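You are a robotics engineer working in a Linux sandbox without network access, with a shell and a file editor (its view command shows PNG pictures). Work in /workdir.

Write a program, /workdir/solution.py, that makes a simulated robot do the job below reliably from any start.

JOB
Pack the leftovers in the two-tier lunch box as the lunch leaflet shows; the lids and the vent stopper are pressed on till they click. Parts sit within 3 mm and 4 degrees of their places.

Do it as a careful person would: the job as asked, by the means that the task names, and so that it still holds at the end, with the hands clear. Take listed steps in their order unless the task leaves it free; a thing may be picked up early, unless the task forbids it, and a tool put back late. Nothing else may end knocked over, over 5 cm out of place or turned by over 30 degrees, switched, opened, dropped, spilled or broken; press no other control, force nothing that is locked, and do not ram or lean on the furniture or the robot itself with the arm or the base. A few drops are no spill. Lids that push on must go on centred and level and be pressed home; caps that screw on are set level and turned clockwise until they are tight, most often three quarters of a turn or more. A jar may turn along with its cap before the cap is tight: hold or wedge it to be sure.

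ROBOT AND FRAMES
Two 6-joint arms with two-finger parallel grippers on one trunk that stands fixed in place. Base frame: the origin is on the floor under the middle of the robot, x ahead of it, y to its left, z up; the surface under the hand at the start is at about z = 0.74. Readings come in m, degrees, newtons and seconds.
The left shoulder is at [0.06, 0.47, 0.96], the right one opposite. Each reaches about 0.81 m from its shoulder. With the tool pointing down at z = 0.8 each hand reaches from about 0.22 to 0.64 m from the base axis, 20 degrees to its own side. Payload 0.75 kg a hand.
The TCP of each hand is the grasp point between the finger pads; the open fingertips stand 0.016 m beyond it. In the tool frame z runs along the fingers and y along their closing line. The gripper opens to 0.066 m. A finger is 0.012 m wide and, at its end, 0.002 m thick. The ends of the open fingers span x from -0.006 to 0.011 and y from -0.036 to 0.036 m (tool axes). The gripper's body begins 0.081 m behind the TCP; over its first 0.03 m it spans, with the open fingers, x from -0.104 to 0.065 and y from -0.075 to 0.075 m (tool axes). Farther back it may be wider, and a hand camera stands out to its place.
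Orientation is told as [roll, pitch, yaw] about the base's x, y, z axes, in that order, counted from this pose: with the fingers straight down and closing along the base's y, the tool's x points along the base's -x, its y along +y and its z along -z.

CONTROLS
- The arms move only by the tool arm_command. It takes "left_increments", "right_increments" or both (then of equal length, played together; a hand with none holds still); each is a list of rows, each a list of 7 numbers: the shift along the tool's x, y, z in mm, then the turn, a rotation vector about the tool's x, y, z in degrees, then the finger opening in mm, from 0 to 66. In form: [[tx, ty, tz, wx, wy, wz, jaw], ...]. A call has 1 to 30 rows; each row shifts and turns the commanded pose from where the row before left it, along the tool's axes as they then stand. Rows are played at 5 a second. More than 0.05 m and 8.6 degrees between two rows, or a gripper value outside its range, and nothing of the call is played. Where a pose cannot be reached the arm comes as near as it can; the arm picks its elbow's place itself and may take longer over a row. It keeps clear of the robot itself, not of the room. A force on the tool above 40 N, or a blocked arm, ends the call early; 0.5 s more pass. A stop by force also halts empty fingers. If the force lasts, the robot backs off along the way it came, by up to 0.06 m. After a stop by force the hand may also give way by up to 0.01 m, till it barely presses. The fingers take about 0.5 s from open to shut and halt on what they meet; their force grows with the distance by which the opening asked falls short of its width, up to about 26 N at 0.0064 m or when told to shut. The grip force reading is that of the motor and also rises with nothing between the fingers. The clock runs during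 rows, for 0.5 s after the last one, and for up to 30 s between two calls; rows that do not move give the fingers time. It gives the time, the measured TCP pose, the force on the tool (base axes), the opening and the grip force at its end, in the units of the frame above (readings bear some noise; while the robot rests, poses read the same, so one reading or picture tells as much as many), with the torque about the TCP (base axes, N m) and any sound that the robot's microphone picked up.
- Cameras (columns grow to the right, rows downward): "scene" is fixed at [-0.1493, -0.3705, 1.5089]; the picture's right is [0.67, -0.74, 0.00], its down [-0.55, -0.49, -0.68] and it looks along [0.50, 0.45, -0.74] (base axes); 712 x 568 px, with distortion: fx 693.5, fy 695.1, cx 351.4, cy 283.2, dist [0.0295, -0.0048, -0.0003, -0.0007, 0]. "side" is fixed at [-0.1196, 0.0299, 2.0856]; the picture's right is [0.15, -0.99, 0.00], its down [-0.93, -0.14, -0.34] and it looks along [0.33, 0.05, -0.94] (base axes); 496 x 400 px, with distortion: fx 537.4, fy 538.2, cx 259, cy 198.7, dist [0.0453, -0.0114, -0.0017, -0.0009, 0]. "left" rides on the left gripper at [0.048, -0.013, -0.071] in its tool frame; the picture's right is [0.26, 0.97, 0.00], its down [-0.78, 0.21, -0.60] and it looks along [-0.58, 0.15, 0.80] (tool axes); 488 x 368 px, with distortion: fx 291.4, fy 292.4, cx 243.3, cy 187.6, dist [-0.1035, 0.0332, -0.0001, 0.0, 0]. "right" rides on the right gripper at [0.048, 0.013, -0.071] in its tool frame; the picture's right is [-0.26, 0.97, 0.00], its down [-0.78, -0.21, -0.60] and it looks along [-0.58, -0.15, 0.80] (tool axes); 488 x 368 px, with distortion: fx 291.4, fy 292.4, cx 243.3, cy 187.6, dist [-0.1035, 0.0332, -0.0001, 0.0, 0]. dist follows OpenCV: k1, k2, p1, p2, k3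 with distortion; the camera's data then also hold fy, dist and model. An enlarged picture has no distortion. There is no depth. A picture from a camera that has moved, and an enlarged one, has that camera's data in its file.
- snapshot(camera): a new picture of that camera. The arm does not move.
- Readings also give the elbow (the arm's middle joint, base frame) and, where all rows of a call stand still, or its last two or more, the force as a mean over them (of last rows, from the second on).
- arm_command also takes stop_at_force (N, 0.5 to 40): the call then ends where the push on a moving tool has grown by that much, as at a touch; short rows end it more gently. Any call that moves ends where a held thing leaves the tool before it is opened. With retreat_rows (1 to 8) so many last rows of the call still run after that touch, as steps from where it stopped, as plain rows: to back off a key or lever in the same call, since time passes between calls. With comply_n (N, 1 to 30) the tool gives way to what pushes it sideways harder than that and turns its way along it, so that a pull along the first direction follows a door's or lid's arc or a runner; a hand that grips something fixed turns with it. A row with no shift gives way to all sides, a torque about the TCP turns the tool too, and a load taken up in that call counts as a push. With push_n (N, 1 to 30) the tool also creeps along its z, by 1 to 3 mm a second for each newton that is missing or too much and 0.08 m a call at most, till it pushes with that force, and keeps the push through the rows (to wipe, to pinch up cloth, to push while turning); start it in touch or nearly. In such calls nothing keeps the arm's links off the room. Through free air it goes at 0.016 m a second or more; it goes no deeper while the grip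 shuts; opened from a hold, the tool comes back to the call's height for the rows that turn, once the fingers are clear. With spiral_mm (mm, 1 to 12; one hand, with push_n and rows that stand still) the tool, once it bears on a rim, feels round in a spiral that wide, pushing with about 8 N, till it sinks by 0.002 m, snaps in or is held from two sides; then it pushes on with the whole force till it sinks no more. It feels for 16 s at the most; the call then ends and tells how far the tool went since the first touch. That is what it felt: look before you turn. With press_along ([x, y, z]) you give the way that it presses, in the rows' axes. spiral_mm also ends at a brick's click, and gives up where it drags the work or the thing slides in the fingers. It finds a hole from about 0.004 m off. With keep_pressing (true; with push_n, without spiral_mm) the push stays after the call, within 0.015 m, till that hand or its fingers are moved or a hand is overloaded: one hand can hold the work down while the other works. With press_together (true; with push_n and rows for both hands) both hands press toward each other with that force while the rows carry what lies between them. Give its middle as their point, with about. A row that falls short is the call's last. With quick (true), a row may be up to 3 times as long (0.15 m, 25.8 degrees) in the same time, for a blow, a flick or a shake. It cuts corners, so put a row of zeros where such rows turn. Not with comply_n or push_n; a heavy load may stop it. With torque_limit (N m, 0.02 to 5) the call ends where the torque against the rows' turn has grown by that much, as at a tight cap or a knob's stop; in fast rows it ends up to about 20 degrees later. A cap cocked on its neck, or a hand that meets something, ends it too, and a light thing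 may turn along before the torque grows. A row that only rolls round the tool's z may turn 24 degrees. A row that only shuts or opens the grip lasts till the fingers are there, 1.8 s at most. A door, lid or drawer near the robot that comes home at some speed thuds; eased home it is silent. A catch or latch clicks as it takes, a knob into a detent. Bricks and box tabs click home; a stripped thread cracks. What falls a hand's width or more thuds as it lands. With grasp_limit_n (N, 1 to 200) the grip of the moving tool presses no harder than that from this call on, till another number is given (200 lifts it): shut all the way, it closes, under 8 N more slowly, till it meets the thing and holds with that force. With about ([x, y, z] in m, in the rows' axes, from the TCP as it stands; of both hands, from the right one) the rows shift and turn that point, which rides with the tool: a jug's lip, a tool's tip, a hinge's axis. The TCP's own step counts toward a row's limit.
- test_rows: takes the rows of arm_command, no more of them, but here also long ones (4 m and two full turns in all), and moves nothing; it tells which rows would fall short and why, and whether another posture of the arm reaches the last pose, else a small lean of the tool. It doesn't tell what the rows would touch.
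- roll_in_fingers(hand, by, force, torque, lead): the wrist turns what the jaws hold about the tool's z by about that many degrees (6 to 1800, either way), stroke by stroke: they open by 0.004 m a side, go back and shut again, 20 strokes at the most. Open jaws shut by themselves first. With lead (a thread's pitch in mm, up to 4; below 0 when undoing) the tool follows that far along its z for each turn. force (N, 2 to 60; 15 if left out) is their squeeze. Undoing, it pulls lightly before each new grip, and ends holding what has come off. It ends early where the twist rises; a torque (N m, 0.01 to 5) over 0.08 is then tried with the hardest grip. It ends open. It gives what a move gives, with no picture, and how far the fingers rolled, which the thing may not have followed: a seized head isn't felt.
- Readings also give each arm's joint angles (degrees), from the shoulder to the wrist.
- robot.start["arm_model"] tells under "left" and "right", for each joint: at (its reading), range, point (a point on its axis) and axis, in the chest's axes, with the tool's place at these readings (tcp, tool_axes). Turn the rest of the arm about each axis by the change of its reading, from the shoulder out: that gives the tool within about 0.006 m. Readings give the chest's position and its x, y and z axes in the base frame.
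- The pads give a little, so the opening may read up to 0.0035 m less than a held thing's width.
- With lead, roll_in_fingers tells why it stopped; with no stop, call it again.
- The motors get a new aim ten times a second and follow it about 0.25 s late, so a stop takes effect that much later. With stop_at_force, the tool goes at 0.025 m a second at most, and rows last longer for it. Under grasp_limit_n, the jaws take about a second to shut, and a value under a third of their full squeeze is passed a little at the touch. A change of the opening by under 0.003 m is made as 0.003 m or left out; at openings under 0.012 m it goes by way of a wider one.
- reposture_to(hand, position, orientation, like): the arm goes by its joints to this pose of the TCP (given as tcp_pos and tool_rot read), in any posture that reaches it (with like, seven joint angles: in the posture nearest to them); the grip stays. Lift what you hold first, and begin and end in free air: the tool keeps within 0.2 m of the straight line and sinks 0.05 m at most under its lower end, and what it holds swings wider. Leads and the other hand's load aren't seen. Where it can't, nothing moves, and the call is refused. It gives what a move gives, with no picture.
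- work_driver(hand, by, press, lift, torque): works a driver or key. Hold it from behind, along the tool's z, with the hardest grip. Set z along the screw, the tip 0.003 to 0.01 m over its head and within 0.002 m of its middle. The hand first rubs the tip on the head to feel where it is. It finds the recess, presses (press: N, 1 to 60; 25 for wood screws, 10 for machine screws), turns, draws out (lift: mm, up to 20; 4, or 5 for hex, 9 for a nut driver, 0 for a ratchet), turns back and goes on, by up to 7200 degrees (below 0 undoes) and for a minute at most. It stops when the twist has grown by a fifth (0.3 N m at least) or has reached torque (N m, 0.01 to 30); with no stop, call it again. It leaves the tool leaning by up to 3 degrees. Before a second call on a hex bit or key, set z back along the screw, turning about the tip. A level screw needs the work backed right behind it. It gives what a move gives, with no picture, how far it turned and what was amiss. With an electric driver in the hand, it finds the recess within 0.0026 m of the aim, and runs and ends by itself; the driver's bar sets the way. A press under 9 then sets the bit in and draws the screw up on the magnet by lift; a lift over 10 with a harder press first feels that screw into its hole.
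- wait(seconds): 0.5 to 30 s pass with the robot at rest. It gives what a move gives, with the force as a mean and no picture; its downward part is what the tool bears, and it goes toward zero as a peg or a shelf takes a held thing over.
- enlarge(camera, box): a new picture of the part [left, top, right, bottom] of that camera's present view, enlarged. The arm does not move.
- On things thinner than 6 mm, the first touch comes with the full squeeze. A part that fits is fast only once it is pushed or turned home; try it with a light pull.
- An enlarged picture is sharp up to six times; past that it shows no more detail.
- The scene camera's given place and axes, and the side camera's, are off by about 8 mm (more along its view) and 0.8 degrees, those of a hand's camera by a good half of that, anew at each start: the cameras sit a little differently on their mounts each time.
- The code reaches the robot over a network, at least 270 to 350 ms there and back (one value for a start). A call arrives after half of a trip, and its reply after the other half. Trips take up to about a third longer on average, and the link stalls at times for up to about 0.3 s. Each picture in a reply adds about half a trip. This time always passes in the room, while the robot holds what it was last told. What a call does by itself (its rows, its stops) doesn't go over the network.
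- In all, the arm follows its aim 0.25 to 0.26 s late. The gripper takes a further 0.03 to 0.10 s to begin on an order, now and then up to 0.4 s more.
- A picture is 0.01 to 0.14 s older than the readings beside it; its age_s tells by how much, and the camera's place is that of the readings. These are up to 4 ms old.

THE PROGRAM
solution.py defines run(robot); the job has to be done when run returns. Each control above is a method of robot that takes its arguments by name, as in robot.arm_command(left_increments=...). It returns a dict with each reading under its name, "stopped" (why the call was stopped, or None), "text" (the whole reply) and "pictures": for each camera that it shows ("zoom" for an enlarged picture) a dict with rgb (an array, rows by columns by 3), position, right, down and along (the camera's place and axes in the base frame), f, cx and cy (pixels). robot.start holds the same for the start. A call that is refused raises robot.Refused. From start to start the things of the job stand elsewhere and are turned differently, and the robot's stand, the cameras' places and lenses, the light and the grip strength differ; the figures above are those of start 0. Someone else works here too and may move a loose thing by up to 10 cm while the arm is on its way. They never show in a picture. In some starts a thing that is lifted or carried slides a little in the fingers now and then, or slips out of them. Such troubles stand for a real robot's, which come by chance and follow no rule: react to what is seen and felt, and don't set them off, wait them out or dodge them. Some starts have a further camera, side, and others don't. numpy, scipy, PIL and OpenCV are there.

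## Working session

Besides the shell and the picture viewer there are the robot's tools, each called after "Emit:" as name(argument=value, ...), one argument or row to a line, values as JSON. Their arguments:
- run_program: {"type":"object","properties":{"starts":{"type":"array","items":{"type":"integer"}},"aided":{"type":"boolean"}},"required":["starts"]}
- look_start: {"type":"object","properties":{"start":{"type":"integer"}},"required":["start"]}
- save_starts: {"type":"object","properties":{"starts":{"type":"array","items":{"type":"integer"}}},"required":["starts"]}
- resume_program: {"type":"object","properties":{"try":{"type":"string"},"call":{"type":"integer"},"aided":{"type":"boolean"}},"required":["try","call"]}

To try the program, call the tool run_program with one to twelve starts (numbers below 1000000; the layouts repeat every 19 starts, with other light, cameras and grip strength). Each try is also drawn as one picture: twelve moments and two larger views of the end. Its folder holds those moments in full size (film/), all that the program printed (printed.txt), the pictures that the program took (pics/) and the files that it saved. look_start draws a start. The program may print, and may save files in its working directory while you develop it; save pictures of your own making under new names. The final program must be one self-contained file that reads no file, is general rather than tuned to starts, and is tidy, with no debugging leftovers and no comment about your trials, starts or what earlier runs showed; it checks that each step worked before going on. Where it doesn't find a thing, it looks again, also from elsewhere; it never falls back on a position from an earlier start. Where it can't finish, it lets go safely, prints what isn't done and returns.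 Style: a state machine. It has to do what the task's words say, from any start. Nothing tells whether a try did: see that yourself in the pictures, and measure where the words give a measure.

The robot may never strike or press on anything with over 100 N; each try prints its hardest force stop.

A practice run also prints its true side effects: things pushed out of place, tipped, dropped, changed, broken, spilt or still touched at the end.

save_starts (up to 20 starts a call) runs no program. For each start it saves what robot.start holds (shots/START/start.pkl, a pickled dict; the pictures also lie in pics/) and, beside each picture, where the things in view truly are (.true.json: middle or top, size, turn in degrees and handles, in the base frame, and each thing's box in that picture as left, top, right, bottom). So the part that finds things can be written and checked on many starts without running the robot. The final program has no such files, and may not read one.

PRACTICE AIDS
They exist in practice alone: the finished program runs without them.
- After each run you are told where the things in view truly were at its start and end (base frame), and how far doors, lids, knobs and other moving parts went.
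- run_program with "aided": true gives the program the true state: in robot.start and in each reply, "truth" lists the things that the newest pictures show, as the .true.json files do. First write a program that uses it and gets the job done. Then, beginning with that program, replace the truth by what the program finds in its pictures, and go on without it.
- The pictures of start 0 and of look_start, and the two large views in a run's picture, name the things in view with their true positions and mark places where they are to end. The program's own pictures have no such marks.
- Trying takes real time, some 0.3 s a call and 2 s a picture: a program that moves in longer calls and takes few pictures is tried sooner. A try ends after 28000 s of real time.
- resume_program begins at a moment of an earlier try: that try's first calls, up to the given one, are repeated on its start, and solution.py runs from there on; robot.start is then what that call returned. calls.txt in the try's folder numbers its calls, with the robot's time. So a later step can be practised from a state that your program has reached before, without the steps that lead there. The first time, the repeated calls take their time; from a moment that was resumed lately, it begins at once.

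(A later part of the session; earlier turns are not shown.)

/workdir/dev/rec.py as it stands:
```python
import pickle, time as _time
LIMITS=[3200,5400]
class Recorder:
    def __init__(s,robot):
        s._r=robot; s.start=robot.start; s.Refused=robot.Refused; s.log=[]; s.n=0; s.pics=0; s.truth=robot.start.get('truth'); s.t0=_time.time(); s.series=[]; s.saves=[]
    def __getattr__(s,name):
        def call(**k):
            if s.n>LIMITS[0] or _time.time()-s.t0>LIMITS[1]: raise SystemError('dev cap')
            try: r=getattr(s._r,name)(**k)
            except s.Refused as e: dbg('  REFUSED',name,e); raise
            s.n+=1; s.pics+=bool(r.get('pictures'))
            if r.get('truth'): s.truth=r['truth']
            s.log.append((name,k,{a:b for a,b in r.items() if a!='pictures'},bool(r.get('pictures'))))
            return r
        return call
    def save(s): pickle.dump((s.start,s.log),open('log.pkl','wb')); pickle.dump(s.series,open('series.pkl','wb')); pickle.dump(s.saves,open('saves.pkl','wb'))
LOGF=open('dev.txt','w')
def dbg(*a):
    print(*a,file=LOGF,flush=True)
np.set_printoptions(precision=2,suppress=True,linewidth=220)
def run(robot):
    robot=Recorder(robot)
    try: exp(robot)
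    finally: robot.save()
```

```bash
cd /workdir && ls && cat build.sh && wc -l src/*
```

```text
__pycache__
build.sh
dev
pics
runs
shots
solution.py
src
src_ctx10a
src_ctx11a
src_ctx12a
src_ctx5
src_ctx6
src_ctx7
src_ctx8
src_ctx9
start0
w
#!/bin/bash
cd /workdir; cat src/*.py > w/lib.py
if [ -n "$1" ]; then cat w/lib.py dev/rec.py "$@" > solution.py; else cp w/lib.py solution.py; fi
python3 -m py_compile solution.py
    97 src/10_geometry.py
   290 src/20_arm.py
   209 src/30_shapes.py
   391 src/40_vision.py
    65 src/50_survey.py
   149 src/55_scene.py
   270 src/60_planning.py
    83 src/70_eyes.py
   529 src/80_job.py
  2083 total
```

```bash
cd /workdir && cat src/70_eyes.py
```

```text
# ---------------------------------------------------------------- looking from close by

WHOLE, ROUND_SIGHT = (0.0, 0.0, 1.0, 1.0), (0.25, 0.03, 0.75, 0.53)  # parts of a hand camera's picture
SWINGS = np.radians([0, 6, -6, 12, -12, 18, -18, 24, -24, 30, -30])


class Eyes:
    """Takes series of pictures with a hand camera, and keeps the scene and the arm's calibration true to them."""

    def __init__(self, robot, scene):
        self.robot, self.scene = robot, scene
        self.arm, self.views, self.beliefs = None, [], []

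    def picture(self, arm, part=WHOLE):
        height, width = self.robot.start["pictures"][arm.side]["rgb"].shape[:2]
        box = np.multiply(part, (width, height, width, height)).round().astype(int).tolist()
        return self.robot.enlarge(camera=arm.side, box=box)["pictures"]["zoom"]

    def begin(self, arm, doubts, error=None):
        """Starts a series in one posture of the arm, whose error may be known. Some things may be off by a doubt."""
        arm.error = arm.expected = arm.surveyed if error is None else error
        arm.spread = arm.LOCAL_SPREAD * (1.0 if error is None else 0.4)
        self.arm, self.views = arm, []
        packed = [thing for thing in self.scene.packed() if thing not in doubts]
        self.beliefs = [Belief([thing], doubts.get(thing, leeway(0.7, 0.3, 0.7)))
                        for thing in self.scene.things if thing not in packed and thing.kind not in FIXTURES]
        if packed:
            self.beliefs.append(Belief(packed, leeway(1.5, 0.1, 0.7)))

    def look(self, part=WHOLE):
        view = View(self.arm, self.picture(self.arm, part), self.scene.things)
        view.hide_fingers()
        if self.arm.load:
            self.fit_load(view)
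        self.views.append(view)
        things = [thing for thing in self.scene.in_the_open() if thing.kind not in FIXTURES]
        for reach in (14, 7, 4, 3):
            sightings = [Sighting(view, thing, reach) for view in self.views for thing in things]
            things = list(dict.fromkeys(s.thing for s in sightings if s.visible))
            clear = [s for s in sightings if s.visible > 8 and len(s.points) > 0.4 * s.visible]
            adjust(clear, self.beliefs, [self.arm], max(1.0, reach / 3), 2)

    def fit_load(self, view):
        """Finds how the thing in the fingers sits, and hides it in the view. A long thing may have swung round."""
        arm, thing = view.arm, view.arm.load
        tool, sway = arm.true_tool(view.q), thing.kind.hold.sway
        spread = np.r_[1.2 * MM, 0.4 * MM, 2.5 * MM, sway, sway, DEG if thing.kind.period else 0.0]
        pads, trials = tool @ pose(TIP / 2), []
        view.things = ()
        for swing in SWINGS:
            thing.pose = pads @ small_pose(np.r_[0, 0, 0, 0, swing, 0]) @ inverse(pads) @ tool @ arm.held
            quality, _ = fit(thing, [view], spread, (20, 10, 5, 4), pads)
            trials.append((quality - 0.15 * bool(swing), thing.pose))
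            if not swing and (quality > 0.7 or arm.overhang < 15 * MM):
                break
        thing.pose = max(trials, key=lambda trial: trial[0])[1]
        view.things = self.scene.things
        arm.held = inverse(tool) @ thing.pose
        for body in thing.kind.bodies:
            local = apply(inverse(view.camera) @ thing.pose, body)
            view.cover(view.pixels(np.c_[local[:, :2], np.maximum(local[:, 2], 0.01)]), 3)

    def misses(self, thing):
        """Whether the newest view shows that a thing is not where it should be, or that it fits better close by.

        The box is judged together with what is in it.
        """
        view, group = self.views[-1], [thing]
        if thing.packed and thing.kind in (LOWER_TIER, *COVERS):
            group = [member for member in self.scene.in_the_open() if member.packed]
        quality, seen = agreement([Sighting(view, member, 3) for member in group])
        if seen < 0.15 or quality < 0.45:
            return seen >= 0.15
        quality = max(quality, agreement([Sighting(view, thing, 3)])[0])
        if quality > 0.85:
            return False
        foot = np.r_[thing.middle[:2], thing.points[:, 2].min()]
        with self.scene.without(group):
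            rivals = self.scene.locate(thing.kind, [view], foot, 60 * MM)
        return any(other > quality + 0.15 and norm((rival.middle - thing.middle)[:2]) > 6 * MM
                   for other, rival in rivals)
```

```bash
cd /workdir && cat src/80_job.py
```

```text
# ---------------------------------------------------------------- the job

class Step:
    """One part of the leaflet: a kind of thing and its place in mm, on the box's topmost tier or on its lid.

    The long side of the box runs along x, and row 1 is the one farther from the robot. A part that sits on
    another follows it by the share snug. Where the fingers have no room, they let it go from the height fall.
    """

    def __init__(self, kind, x, row, z, yaw=0, on=None, snug=0.0, fall=0):
        self.kind, self.x, self.row, self.z, self.yaw = kind, x * MM, row, z * MM, yaw * DEG
        self.on, self.snug, self.fall = on, snug, fall * MM


ROWS, ROW_OFFSET = (1, -1), 31 * MM
STEPS = [
    Step(DIVIDER, 0, 0, 4, 90),
    *(Step(CHICKEN, -51, row, 4) for row in ROWS),
    *(Step(SPINACH, -51, row, 26, on=CHICKEN, snug=0.5) for row in ROWS),
    *(Step(RICE, 51, row, 4) for row in ROWS),
    Step(UPPER_TIER, 0, 0, 48),
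    Step(DIVIDER, 0, 0, 10, 90),
    *(Step(POT, -51, row, 10) for row in ROWS),
    *(step for row in ROWS for step in (Step(POT_LID, -51, row, 29, on=POT, snug=1.0),
                                        Step(SEALED_POT, -51, row, 10))),
    *(Step(CUP, 51, row, 10) for row in ROWS),
    *(Step(PLUM, 51, row, 14, on=CUP, snug=0.5, fall=10) for row in ROWS),
    Step(BOX_LID, 0, 0, 45),
    Step(STOPPER, 0, 0, 29),
]
# How far off, in mm and degrees, a part is left: when it is set, when it is hard to get at, and when a seat holds it.
EXACT, FAIR, SEATED = (1.15, 2.5), (1.9, 3.2), (3.0, 2.7)

# Tool poses from which the table is surveyed: x, y, z, yaw and pitch.
OUTLOOKS = {
    "right": [(0.38, -0.26, 1.06, 0, 20), (0.33, -0.12, 1.06, 0, 15), (0.30, -0.04, 0.98, 90, 10),
              (0.30, -0.08, 0.92, 30, 5), (0.38, -0.08, 0.97, -90, 10), (0.46, -0.20, 1.02, -165, 15),
              (0.46, -0.20, 0.96, -10, 5)],
    "left": [(0.33, 0.08, 1.04, -60, 15), (0.30, 0.03, 0.97, -90, 10), (0.34, 0.04, 0.92, -60, 0),
             (0.34, 0.20, 1.06, 0, 15), (0.45, 0.20, 1.02, -165, 15), (0.38, 0.42, 1.06, 0, 20),
             (0.38, 0.26, 0.97, 90, 10), (0.42, 0.52, 0.96, -60, 10)],
}
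PATIENCE = 10  # setbacks that one step may have
AWKWARD = 7.0  # the cost of a leg from which on it is not worth a slight correction
HARDEST_PUSH = 33.0
SHORT_LIFT, LAST_GAP, IN_THE_CUP = 4 * MM, 1.2 * MM, 7 * MM


class Job:
    """The state machine. Each state is a method that returns the next state."""

    def __init__(self, robot):
        self.robot, self.scene = robot, Scene()
        self.arms = [Arm(robot, "right"), Arm(robot, "left")]
        self.planner, self.eyes = Planner(self.scene, self.arms), Eyes(robot, self.scene)
        self.todo, self.doubtful, self.taken_up = list(STEPS), [], []
        self.placed = {}  # the step of each thing that is done
        self.box, self.far_row = None, 1  # the topmost tier or lid, and the side of its far row
        self.arm, self.thing, self.leg = self.arms[0], None, None
        self.previewed = self.origin = self.last_seen = None
        self.setbacks = self.corrections = self.relays = self.jams = 0

    def run(self):
        state = self.survey
        while state:
            try:
                state = state()
            except (Interrupted, OutOfReach, self.robot.Refused, ValueError, cv2.error) as trouble:
                self.arm = getattr(trouble, "arm", self.arm)
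                state = self.setback(self.recover)

    def setback(self, remedy):
        """Counts a setback. When patience is at an end, only what puts the load down is still tried."""
        self.setbacks += 1
        self.planner.whim = 0.5 * (self.setbacks - 1)
        if self.setbacks > PATIENCE + 5:
            return self.report
        if self.setbacks > PATIENCE + 3 and self.arm.load:
            return self.let_go
        if self.setbacks > PATIENCE and remedy != self.recover:
            return self.put_back if self.arm.load else self.finish
        return remedy

    # -- places

    @property
    def step(self):
        return self.todo[0]

    @property
    def clicked(self):
        return any(arm.clicked for arm in self.arms)

    def contents(self):
        """The loose things in the open tier."""
        return [thing for thing in self.scene.in_the_open() if thing.packed and thing.kind in LOOSE]

    def nominal_goal(self, step):
        proud = step.kind.press.proud if step.kind.press and not self.clicked else 0.0
        return self.box.pose @ flat_pose(step.x, step.row * self.far_row * ROW_OFFSET, step.z + proud, step.yaw)

    def base(self, step):
        """The packed thing that a step's part sits on, or None."""
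        return min((thing for thing in self.scene.packed() if thing.kind is step.on),
                   key=lambda thing: norm((thing.pose - self.nominal_goal(step))[:2, 3]), default=None)

    def goal(self, step=None):
        step = step or self.step
        goal, base = self.nominal_goal(step), self.base(step)
        return shifted(goal, step.snug * (base.pose - goal)[:3, 3] * (1, 1, 0)) if base else goal

    def destination(self):
        """Where the thing of the present leg is to be let go."""
        if not self.leg.last:
            return self.leg.place
        return self.goal() @ pose(self.leg.offset) @ self.leg.place

    def over_destination(self):
        return self.planner.hover(self.destination() @ inverse(self.arm.held), self.arm.gap, self.arm.load_points)

    def in_place(self, thing, shift, yaw):
        """Whether a thing stands upright within so many mm and degrees of its goal."""
        off, period = inverse(self.goal(self.placed.get(thing))) @ thing.pose, thing.kind.period
        turned = abs(wrap(yaw_of(off), period)) if period else 0.0
        return norm(off[:2, 3]) < shift * MM and turned < yaw * DEG and tilt_of(off) < 20 * DEG

    # -- moves

    def travel(self, arm, target):
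        self.planner.make_way(arm)
        self.arm = arm
        arm.follow(self.planner.way(arm, target))

    def close_in(self, arm, target, thing):
        """Looks from afar, then from the pose that target gives; tells whether a thing is where it should be."""
        self.travel(arm, self.planner.afar(target(), arm.load_points))
        self.eyes.look()
        if thing and self.eyes.misses(thing):
            return False
        arm.move(target())
        self.eyes.look()
        return not (thing and self.eyes.misses(thing))

    def lower(self, tool, entry):
        """Brings the tool down by stages from the height entry over a pose; tells whether the way was free."""
        arm, entry = self.arm, max(entry, 3 * MM)
        arm.move(raised(tool, entry), step=10 * MM)
        arm.settle(raised(tool, entry), 0.5 * MM, height_weight=0.35)
        for height in np.linspace(entry, 0, int(entry / (11 * MM)) + 2)[1:]:
            for _ in range(2):  # friction alone may hold the arm back once
                arm.move(raised(tool, height), step=6 * MM)
                if (arm.tool - tool)[2, 3] < height + 3.2 * MM:
                    break
            else:
                return False
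        return True

    def withdraw(self):
        """Takes the fingers away from what they touched, up to where they can open wide."""
        with suppress(OutOfReach):
            self.arm.move(self.planner.stand_off(self.arm.tool), step=9 * MM)
        self.arm.fingers(WIDE_OPEN, 1, grasp_limit_n=FIRM)

    def tour(self, arm, shift=(0, 0)):
        """Views of the table from all outlooks of an arm, shifted sideways, and their pictures."""
        self.arm, views, pictures = arm, [], []
        arm.error = arm.surveyed
        for outlook in OUTLOOKS[arm.side]:
            with suppress(OutOfReach):
                arm.move(shifted(tool_pose(*outlook), (*shift, 0)), step=45 * MM)
                pictures.append(self.eyes.picture(arm))
                views.append(View(arm, pictures[-1], self.scene.things))
        arm.move(parking(arm), step=45 * MM)
        return views, pictures

    def look_round(self, kind, middle, levels):
        """Looks at a place from three sides; returns the clearest unknown thing of a kind near it, or None."""
        vantages = list(self.planner.vantages(np.r_[middle[:2], max(levels)], 0.24 + kind.size[0] / 2))
        if not vantages:
            return None
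        self.eyes.begin(vantages[0][0], {})
        for arm, tool in vantages:
            self.travel(arm, tool)
            self.eyes.look()
        finds = [find for level in levels
                 for find in self.scene.locate(kind, self.eyes.views, np.r_[middle[:2], level], 0.16, 8)]
        quality, thing = max(finds, key=lambda find: find[0], default=(0.0, None))
        return thing if quality > 0.55 else None

    def forget(self, thing):
        """Gives up the known place of a thing."""
        if thing in self.scene.things:
            self.scene.things.remove(thing)
        self.scene.missing.append(thing.kind)
        self.last_seen = thing.middle

    def lose(self, thing):
        self.forget(thing)
        return self.setback(self.search)

    # -- states: finding

    def survey(self):
        """Calibrates both arms and finds the things."""
        for self.arm in self.arms:
            self.arm.reposture(raised(parking(self.arm), 0.1))
        views = []
        for arm in self.arms:
            own, pictures = self.tour(arm)
            arm.balance = white_balance(pictures)
            calibrate_mount(arm, pictures)
            views += own
        for view in views:
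            view.hide_fingers()
        rough_calibration(views)
        self.scene.take_stock(views, DISTINCT, 0.3)
        self.scene.register(views, (20, 12, 8, 4))
        self.scene.take_stock(views, INVENTORY)
        self.scene.register(views, (5, 3, 3))
        for arm in self.arms:
            arm.surveyed = arm.error
        return self.sweep if self.scene.missing else self.choose

    def sweep(self):
        """Looks over the whole table again, from other places, for what is missing."""
        angle, views = 2.4 * self.setbacks, []
        for arm in self.arms:
            self.travel(arm, parking(arm))
            views += self.tour(arm, (0.02 * np.cos(angle) - 0.02, 0.04 * np.sin(angle)))[0]
        for view in views:
            view.hide_fingers()
        self.scene.take_stock(views, self.scene.missing)
        return self.choose

    def search(self):
        """Looks round the place where the present step's thing was last."""
        levels = [TABLE_MIDDLE[2]]
        if norm((self.last_seen - self.box.middle)[:2]) < 0.16:
            levels.append(self.goal()[2, 3])
        thing = self.look_round(self.step.kind, self.last_seen, levels)
        if thing:
            self.scene.add_find(thing)
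            if not self.scene.borne(thing):
                self.scene.set_on_ground(thing)
                fit(thing, self.eyes.views, leeway(4, 0, 5), (8, 4, 3))
            self.thing, thing.inspected = thing, True
            thing.elusive = self.setbacks > 0 and norm((thing.middle - self.last_seen)[:2]) < 5 * MM
        return self.choose

    def find_box(self):
        """Looks round the place where the box was."""
        box = self.box
        with self.scene.without(self.scene.packed()):
            found = self.look_round(box.kind, box.middle, [box.pose[2, 3]])
        if found is None:
            return self.setback(self.find_box)
        yaw = yaw_of(box.pose) + wrap(yaw_of(found.pose) - yaw_of(box.pose), np.pi)
        self.scene.move_packed(flat_pose(*found.pose[:2, 3], box.pose[2, 3], yaw) @ inverse(box.pose))
        return self.choose

    def claim_box(self):
        """Takes the lower tier as the box, with the chicken's end toward the nearer shoulder."""
        if LOWER_TIER in self.scene.missing:
            return self.setback(self.sweep)
        self.box = self.scene.all_of(LOWER_TIER)[0]
        self.box.packed = True
        nearest = min((arm.shoulder - self.box.middle for arm in self.arms), key=norm)
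        if self.box.pose[:3, 0] @ nearest > 0:
            self.box.pose = self.box.pose @ flat_pose(0, 0, 0, np.pi)
        self.far_row = -np.sign(self.box.pose[:3, 1] @ nearest)
        return self.choose

    # -- states: packing

    def choose(self):
        if not self.todo or self.setbacks > PATIENCE:
            return self.finish
        if self.box is None:
            return self.claim_box
        kind = self.step.kind
        if kind in self.scene.missing:
            return self.setback(self.sweep if self.last_seen is None or self.setbacks % 3 == 2 else self.search)
        if self.thing not in self.scene.things:
            self.thing = min((thing for thing in self.scene.all_of(kind) if not thing.packed),
                             key=lambda thing: self.planner.trouble(thing, self.goal()))
        if kind is STOPPER and not self.thing.inspected:  # from afar it looks the same standing and lying
            self.forget(self.thing)
            return self.search
        if self.in_place(self.thing, 6, 10):
            self.thing.packed = True
            return self.press if kind.press and not self.clicked else self.check
        return self.plan

    def plan(self):
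        thing, before = self.thing, self.leg
        fall = 0.0 if self.in_place(thing, 9, 20) else self.step.fall
        goal = raised(self.goal(), fall)
        fair = self.corrections > 0 and self.in_place(thing, *FAIR)
        leg = self.leg = self.planner.plan(thing, goal, bold=not fair)
        self.jams = 0
        if fair and (leg is None or leg.cost > AWKWARD):
            return self.tick_off
        if leg is None:
            return self.lose(thing)
        if not leg.last:
            self.relays += 1
            return self.approach if self.relays < 3 else self.setback(self.approach)
        way = difference(thing.pose @ leg.twin, leg.place)
        leg.short = thing.packed and thing.kind in LOOSE and norm(way[:3]) < 9 * MM and norm(way[3:]) < 20 * DEG
        leg.place, leg.offset = inverse(goal) @ leg.place, fall * UP
        line = leg.closing_line
        if leg.short and before and before.last and before.arm is leg.arm and before.closing_line @ line > 0.8:
            miss = (inverse(goal) @ thing.pose)[:3, 3]  # the same grip tends to miss to the same side
            leg.offset = np.clip((before.offset - 0.6 * miss) @ line, -2.5 * MM, 2.5 * MM) * line
        return self.approach if leg.short else self.preview

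    def preview(self):
        """Looks at the goal with the empty hand, in the posture in which the thing will be brought."""
        arm, grip, base = self.leg.arm, self.leg.grip, self.base(self.step)
        bulk = apply(inverse(grip), self.thing.kind.bulk)
        self.eyes.begin(arm, {thing: leeway(1.5, 0.3, 1) for thing in (self.thing, base) if thing})
        if not self.close_in(arm, lambda: self.planner.hover(self.destination() @ grip, WIDE_OPEN, bulk), self.box):
            return self.setback(self.find_box)
        self.previewed = arm.error, self.box.pose
        return self.approach

    def approach(self):
        leg, thing = self.leg, self.thing
        self.eyes.begin(leg.arm, {} if leg.short else {thing: leeway(4, 0.7, 5)})
        found = self.close_in(leg.arm, lambda: self.planner.stand_off(thing.pose @ leg.twin @ leg.grip),
                              None if thing.elusive else thing)
        return self.grasp if found else self.lose(thing)

    def grasp(self):
        arm, thing, hold = self.arm, self.thing, self.thing.kind.hold
        self.origin = thing.pose @ self.leg.twin
        tool = raised(self.origin @ self.leg.grip, 0.0 if thing.packed else -hold.sink)
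        arm.fingers(self.leg.opening, 1)
        arm.move(backed(tool, 22 * MM), step=15 * MM)
        arm.settle(backed(tool, 22 * MM), 1.2 * MM, 3)
        arm.move(tool, step=8 * MM)
        if arm.settle(tool, 0.9 * MM, 4, 0.9) > 4.5 * MM:
            self.withdraw()
            return self.lose(thing)
        self.scene.things.remove(thing)
        arm.load, arm.held = thing, inverse(self.leg.grip)
        thing.packed = thing.elusive = False
        arm.fingers(0.0, 2, grasp_limit_n=hold.squeeze)
        if (arm.tool - tool)[2, 3] > 1.8 * MM + hold.sink:  # the hand has crept up, so that the grip is shallow
            arm.fingers(self.leg.opening)
            arm.settle(tool, 0.9 * MM, 4, 0.9)
            arm.fingers(0.0)
        if arm.holding:  # the fingers centre it along their closing line only
            arm.held = shifted(arm.held, (inverse(arm.tool) @ self.origin - arm.held)[:3, 3] * (1, 0, 1))
            arm.move(raised(arm.tool, SHORT_LIFT) if self.leg.short
                     else self.planner.hover(arm.tool, hold.width, arm.load_points), step=12 * MM)
        if not arm.holding:
            return self.dropped
        return self.set_down if self.leg.short else self.carry

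    def carry(self):
        arm, error = self.arm, None
        if self.leg.last:
            error, box_pose = self.previewed
            self.scene.move_packed(box_pose @ inverse(self.box.pose))
        self.eyes.begin(arm, {}, error)
        watched = self.box if self.leg.last and self.step.kind not in COVERS else None
        found = self.close_in(arm, self.over_destination, watched)
        if not arm.holding:
            return self.dropped
        return self.set_down if found else self.setback(self.put_back)

    def set_down(self):
        tool = raised(self.destination() @ inverse(self.arm.held), LAST_GAP)
        free = self.lower(tool, 0.0 if self.leg.short else (self.over_destination() - tool)[2, 3] - 9 * MM)
        if free and self.leg.last and self.thing.kind in LOOSE:
            self.arm.settle(tool, 0.35 * MM, 7, 0.3)
        if free or self.leg.short or not self.leg.last:
            return self.release
        self.arm.move(self.over_destination(), step=10 * MM)
        self.jams += 1
        return self.carry if self.jams < 3 else self.setback(self.put_back)

    def release(self):
        arm, thing = self.arm, self.thing
        thing.pose, thing.packed = self.goal() if self.leg.last else self.leg.place, self.leg.last
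        for rider in self.scene.packed():
            above = (rider.pose - self.origin)[:3, 3]
            if norm(above[:2]) < IN_THE_CUP and 0 < above[2] < thing.kind.size[2] + 2 * MM:
                rider.pose = shifted(rider.pose, (thing.pose - self.origin)[:3, 3])
        self.scene.things.append(thing)
        arm.load = None
        arm.fingers(max(release_opening(thing.kind.hold), arm.gap + RELEASE), 2)
        self.withdraw()
        return self.choose

    def press(self):
        """Presses a lid or the stopper harder and harder till it clicks."""
        thing, press = self.thing, self.thing.kind.press
        arm, grip = self.planner.touch(thing)
        self.eyes.begin(arm, {thing: leeway(3, 1, 2)})
        if not self.close_in(arm, lambda: self.planner.stand_off(thing.pose @ grip), thing):
            return self.lose(thing)
        if not self.in_place(thing, 5, 4):
            return self.setback(self.plan)
        tool = thing.pose @ grip
        arm.fingers(press.gap, 1)
        seated = self.lower(raised(tool, LAST_GAP / 2), 10 * MM)
        for force in range(8, 48, 4) if seated else ():
            clicked = self.clicked
            arm.push(arm.joints_for(raised(tool, (arm.tool - tool)[2, 3]), arm.q), [force - 2, force, force])
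            if clicked or arm.force[2] > HARDEST_PUSH:
                arm.push(arm.q, [force * 2 / 3, force / 3, 0])
                break
        self.withdraw()
        if not self.clicked:
            return self.setback(self.press if seated and self.setbacks % 2 == 0 else self.plan)
        thing.pose = raised(thing.pose, (self.goal() - thing.pose)[2, 3])
        return self.tick_off if thing.kind is POT_LID else self.check

    def check(self):
        """Measures from above where the part has come to sit, and has it set again if it is off."""
        thing, kind = self.thing, self.thing.kind
        for arm, tool in self.planner.vantages(self.box.pose[:3, 3] + 30 * MM * UP, 0.29):
            self.eyes.begin(arm, {**dict.fromkeys(self.contents(), leeway(2, 0.3, 2)), thing: leeway(4, 0.3, 5)})
            self.travel(arm, tool)
            self.eyes.look()
            self.eyes.look(ROUND_SIGHT)
            if kind not in COVERS and self.eyes.misses(self.box):
                return self.setback(self.find_box)
            if not self.eyes.misses(thing):
                break
        else:
            return self.lose(thing)
        limits = SEATED if kind not in LOOSE else FAIR if kind is POT else EXACT  # a pot is set again once it is closed
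        if self.in_place(thing, *np.add(limits, 0.2 * max(0, self.corrections - 1))):
            return self.tick_off
        self.corrections += 1
        if self.corrections < 7 and not self.clicked:
            return self.plan
        if not self.clicked:
            self.doubtful.append(kind)
        return self.tick_off

    def tick_off(self):
        thing, base, scene = self.thing, self.base(self.step), self.scene
        thing.pose = raised(thing.pose, (self.goal() - thing.pose)[2, 3])
        if thing.kind is DIVIDER:
            thing.pose = self.goal()
        elif thing.kind is POT_LID:
            scene.things[:] = [other for other in scene.things if other not in (thing, base)]
            scene.things.append(Thing(SEALED_POT, raised(thing.pose, (base.pose - thing.pose)[2, 3])))
        elif thing.kind in COVERS:
            scene.things[:] = [other for other in scene.things
                               if other is thing or other.kind.floor or not other.packed]
            yaw = yaw_of(self.box.pose) + wrap(yaw_of(thing.pose) - yaw_of(self.box.pose), np.pi)
            self.box, thing.pose = thing, flat_pose(*thing.pose[:3, 3], yaw)
        self.placed[thing] = self.todo.pop(0)
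        self.thing = self.leg = self.last_seen = None
        self.setbacks = self.corrections = self.relays = self.planner.whim = 0
        for arm in self.arms:
            arm.clicked = False
        return self.choose if thing.kind is POT_LID else self.audit

    def audit(self):
        """Takes up again the step of a part that the last check shows to be shifted or gone."""
        for thing in self.contents():
            step = self.placed.get(thing)
            if step is None or self.taken_up.count(step) >= 3 or thing.kind is POT:
                continue  # an open pot may glare; it is judged once its lid is on
            gone = self.eyes.misses(thing)
            if gone or not self.in_place(thing, *FAIR):
                self.todo.insert(0, self.placed.pop(thing))
                self.taken_up.append(step)
                self.thing = thing
                return self.lose(thing) if gone else self.plan
        return self.choose

    # -- states: trouble and the end

    def recover(self):
        """Frees the arm after a move that was cut short."""
        arm = self.arm
        arm.regain(25 * MM if arm.tool[2, 3] < TABLE_Z + 0.22 else 0.0)
        if arm.load:
            return self.put_back if arm.holding else self.dropped
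        self.withdraw()
        return self.choose if self.scene.all_of(*INVENTORY) else self.survey

    def dropped(self):
        arm, thing = self.arm, self.thing
        thing.pose, arm.load = arm.tool @ arm.held, None
        arm.fingers(self.leg.opening, 1)
        self.withdraw()
        return self.lose(thing)

    def put_back(self):
        self.leg.place, self.leg.last, self.leg.short = self.origin, False, False
        return self.carry

    def let_go(self):
        """Lowers the load straight down till it rests on something, and opens the hand."""
        arm = self.arm
        arm.command, height = arm.read, apply(arm.tool, arm.load_points)[:, 2].min() - TABLE_Z
        with suppress(Interrupted):
            arm.play([raised(arm.read, -depth) for depth in np.arange(0, height, 4 * MM)], stop_at_force=8)
        arm.command, arm.load = arm.read, None
        arm.fingers(min(WIDE_OPEN, arm.gap + 10 * MM))
        arm.regain(80 * MM)
        return self.finish

    def finish(self):
        for arm in self.arms:
            self.travel(arm, parking(arm))
        return self.report

    def report(self):
        if self.todo:
            print("Not done:", ", ".join(step.kind.name for step in self.todo))
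        if self.doubtful:
            print("Perhaps out of place:", ", ".join(kind.name for kind in self.doubtful))
        if not self.todo and not self.doubtful:
            print("The lunch box is packed.")


def run(robot):
    Job(robot).run()
```

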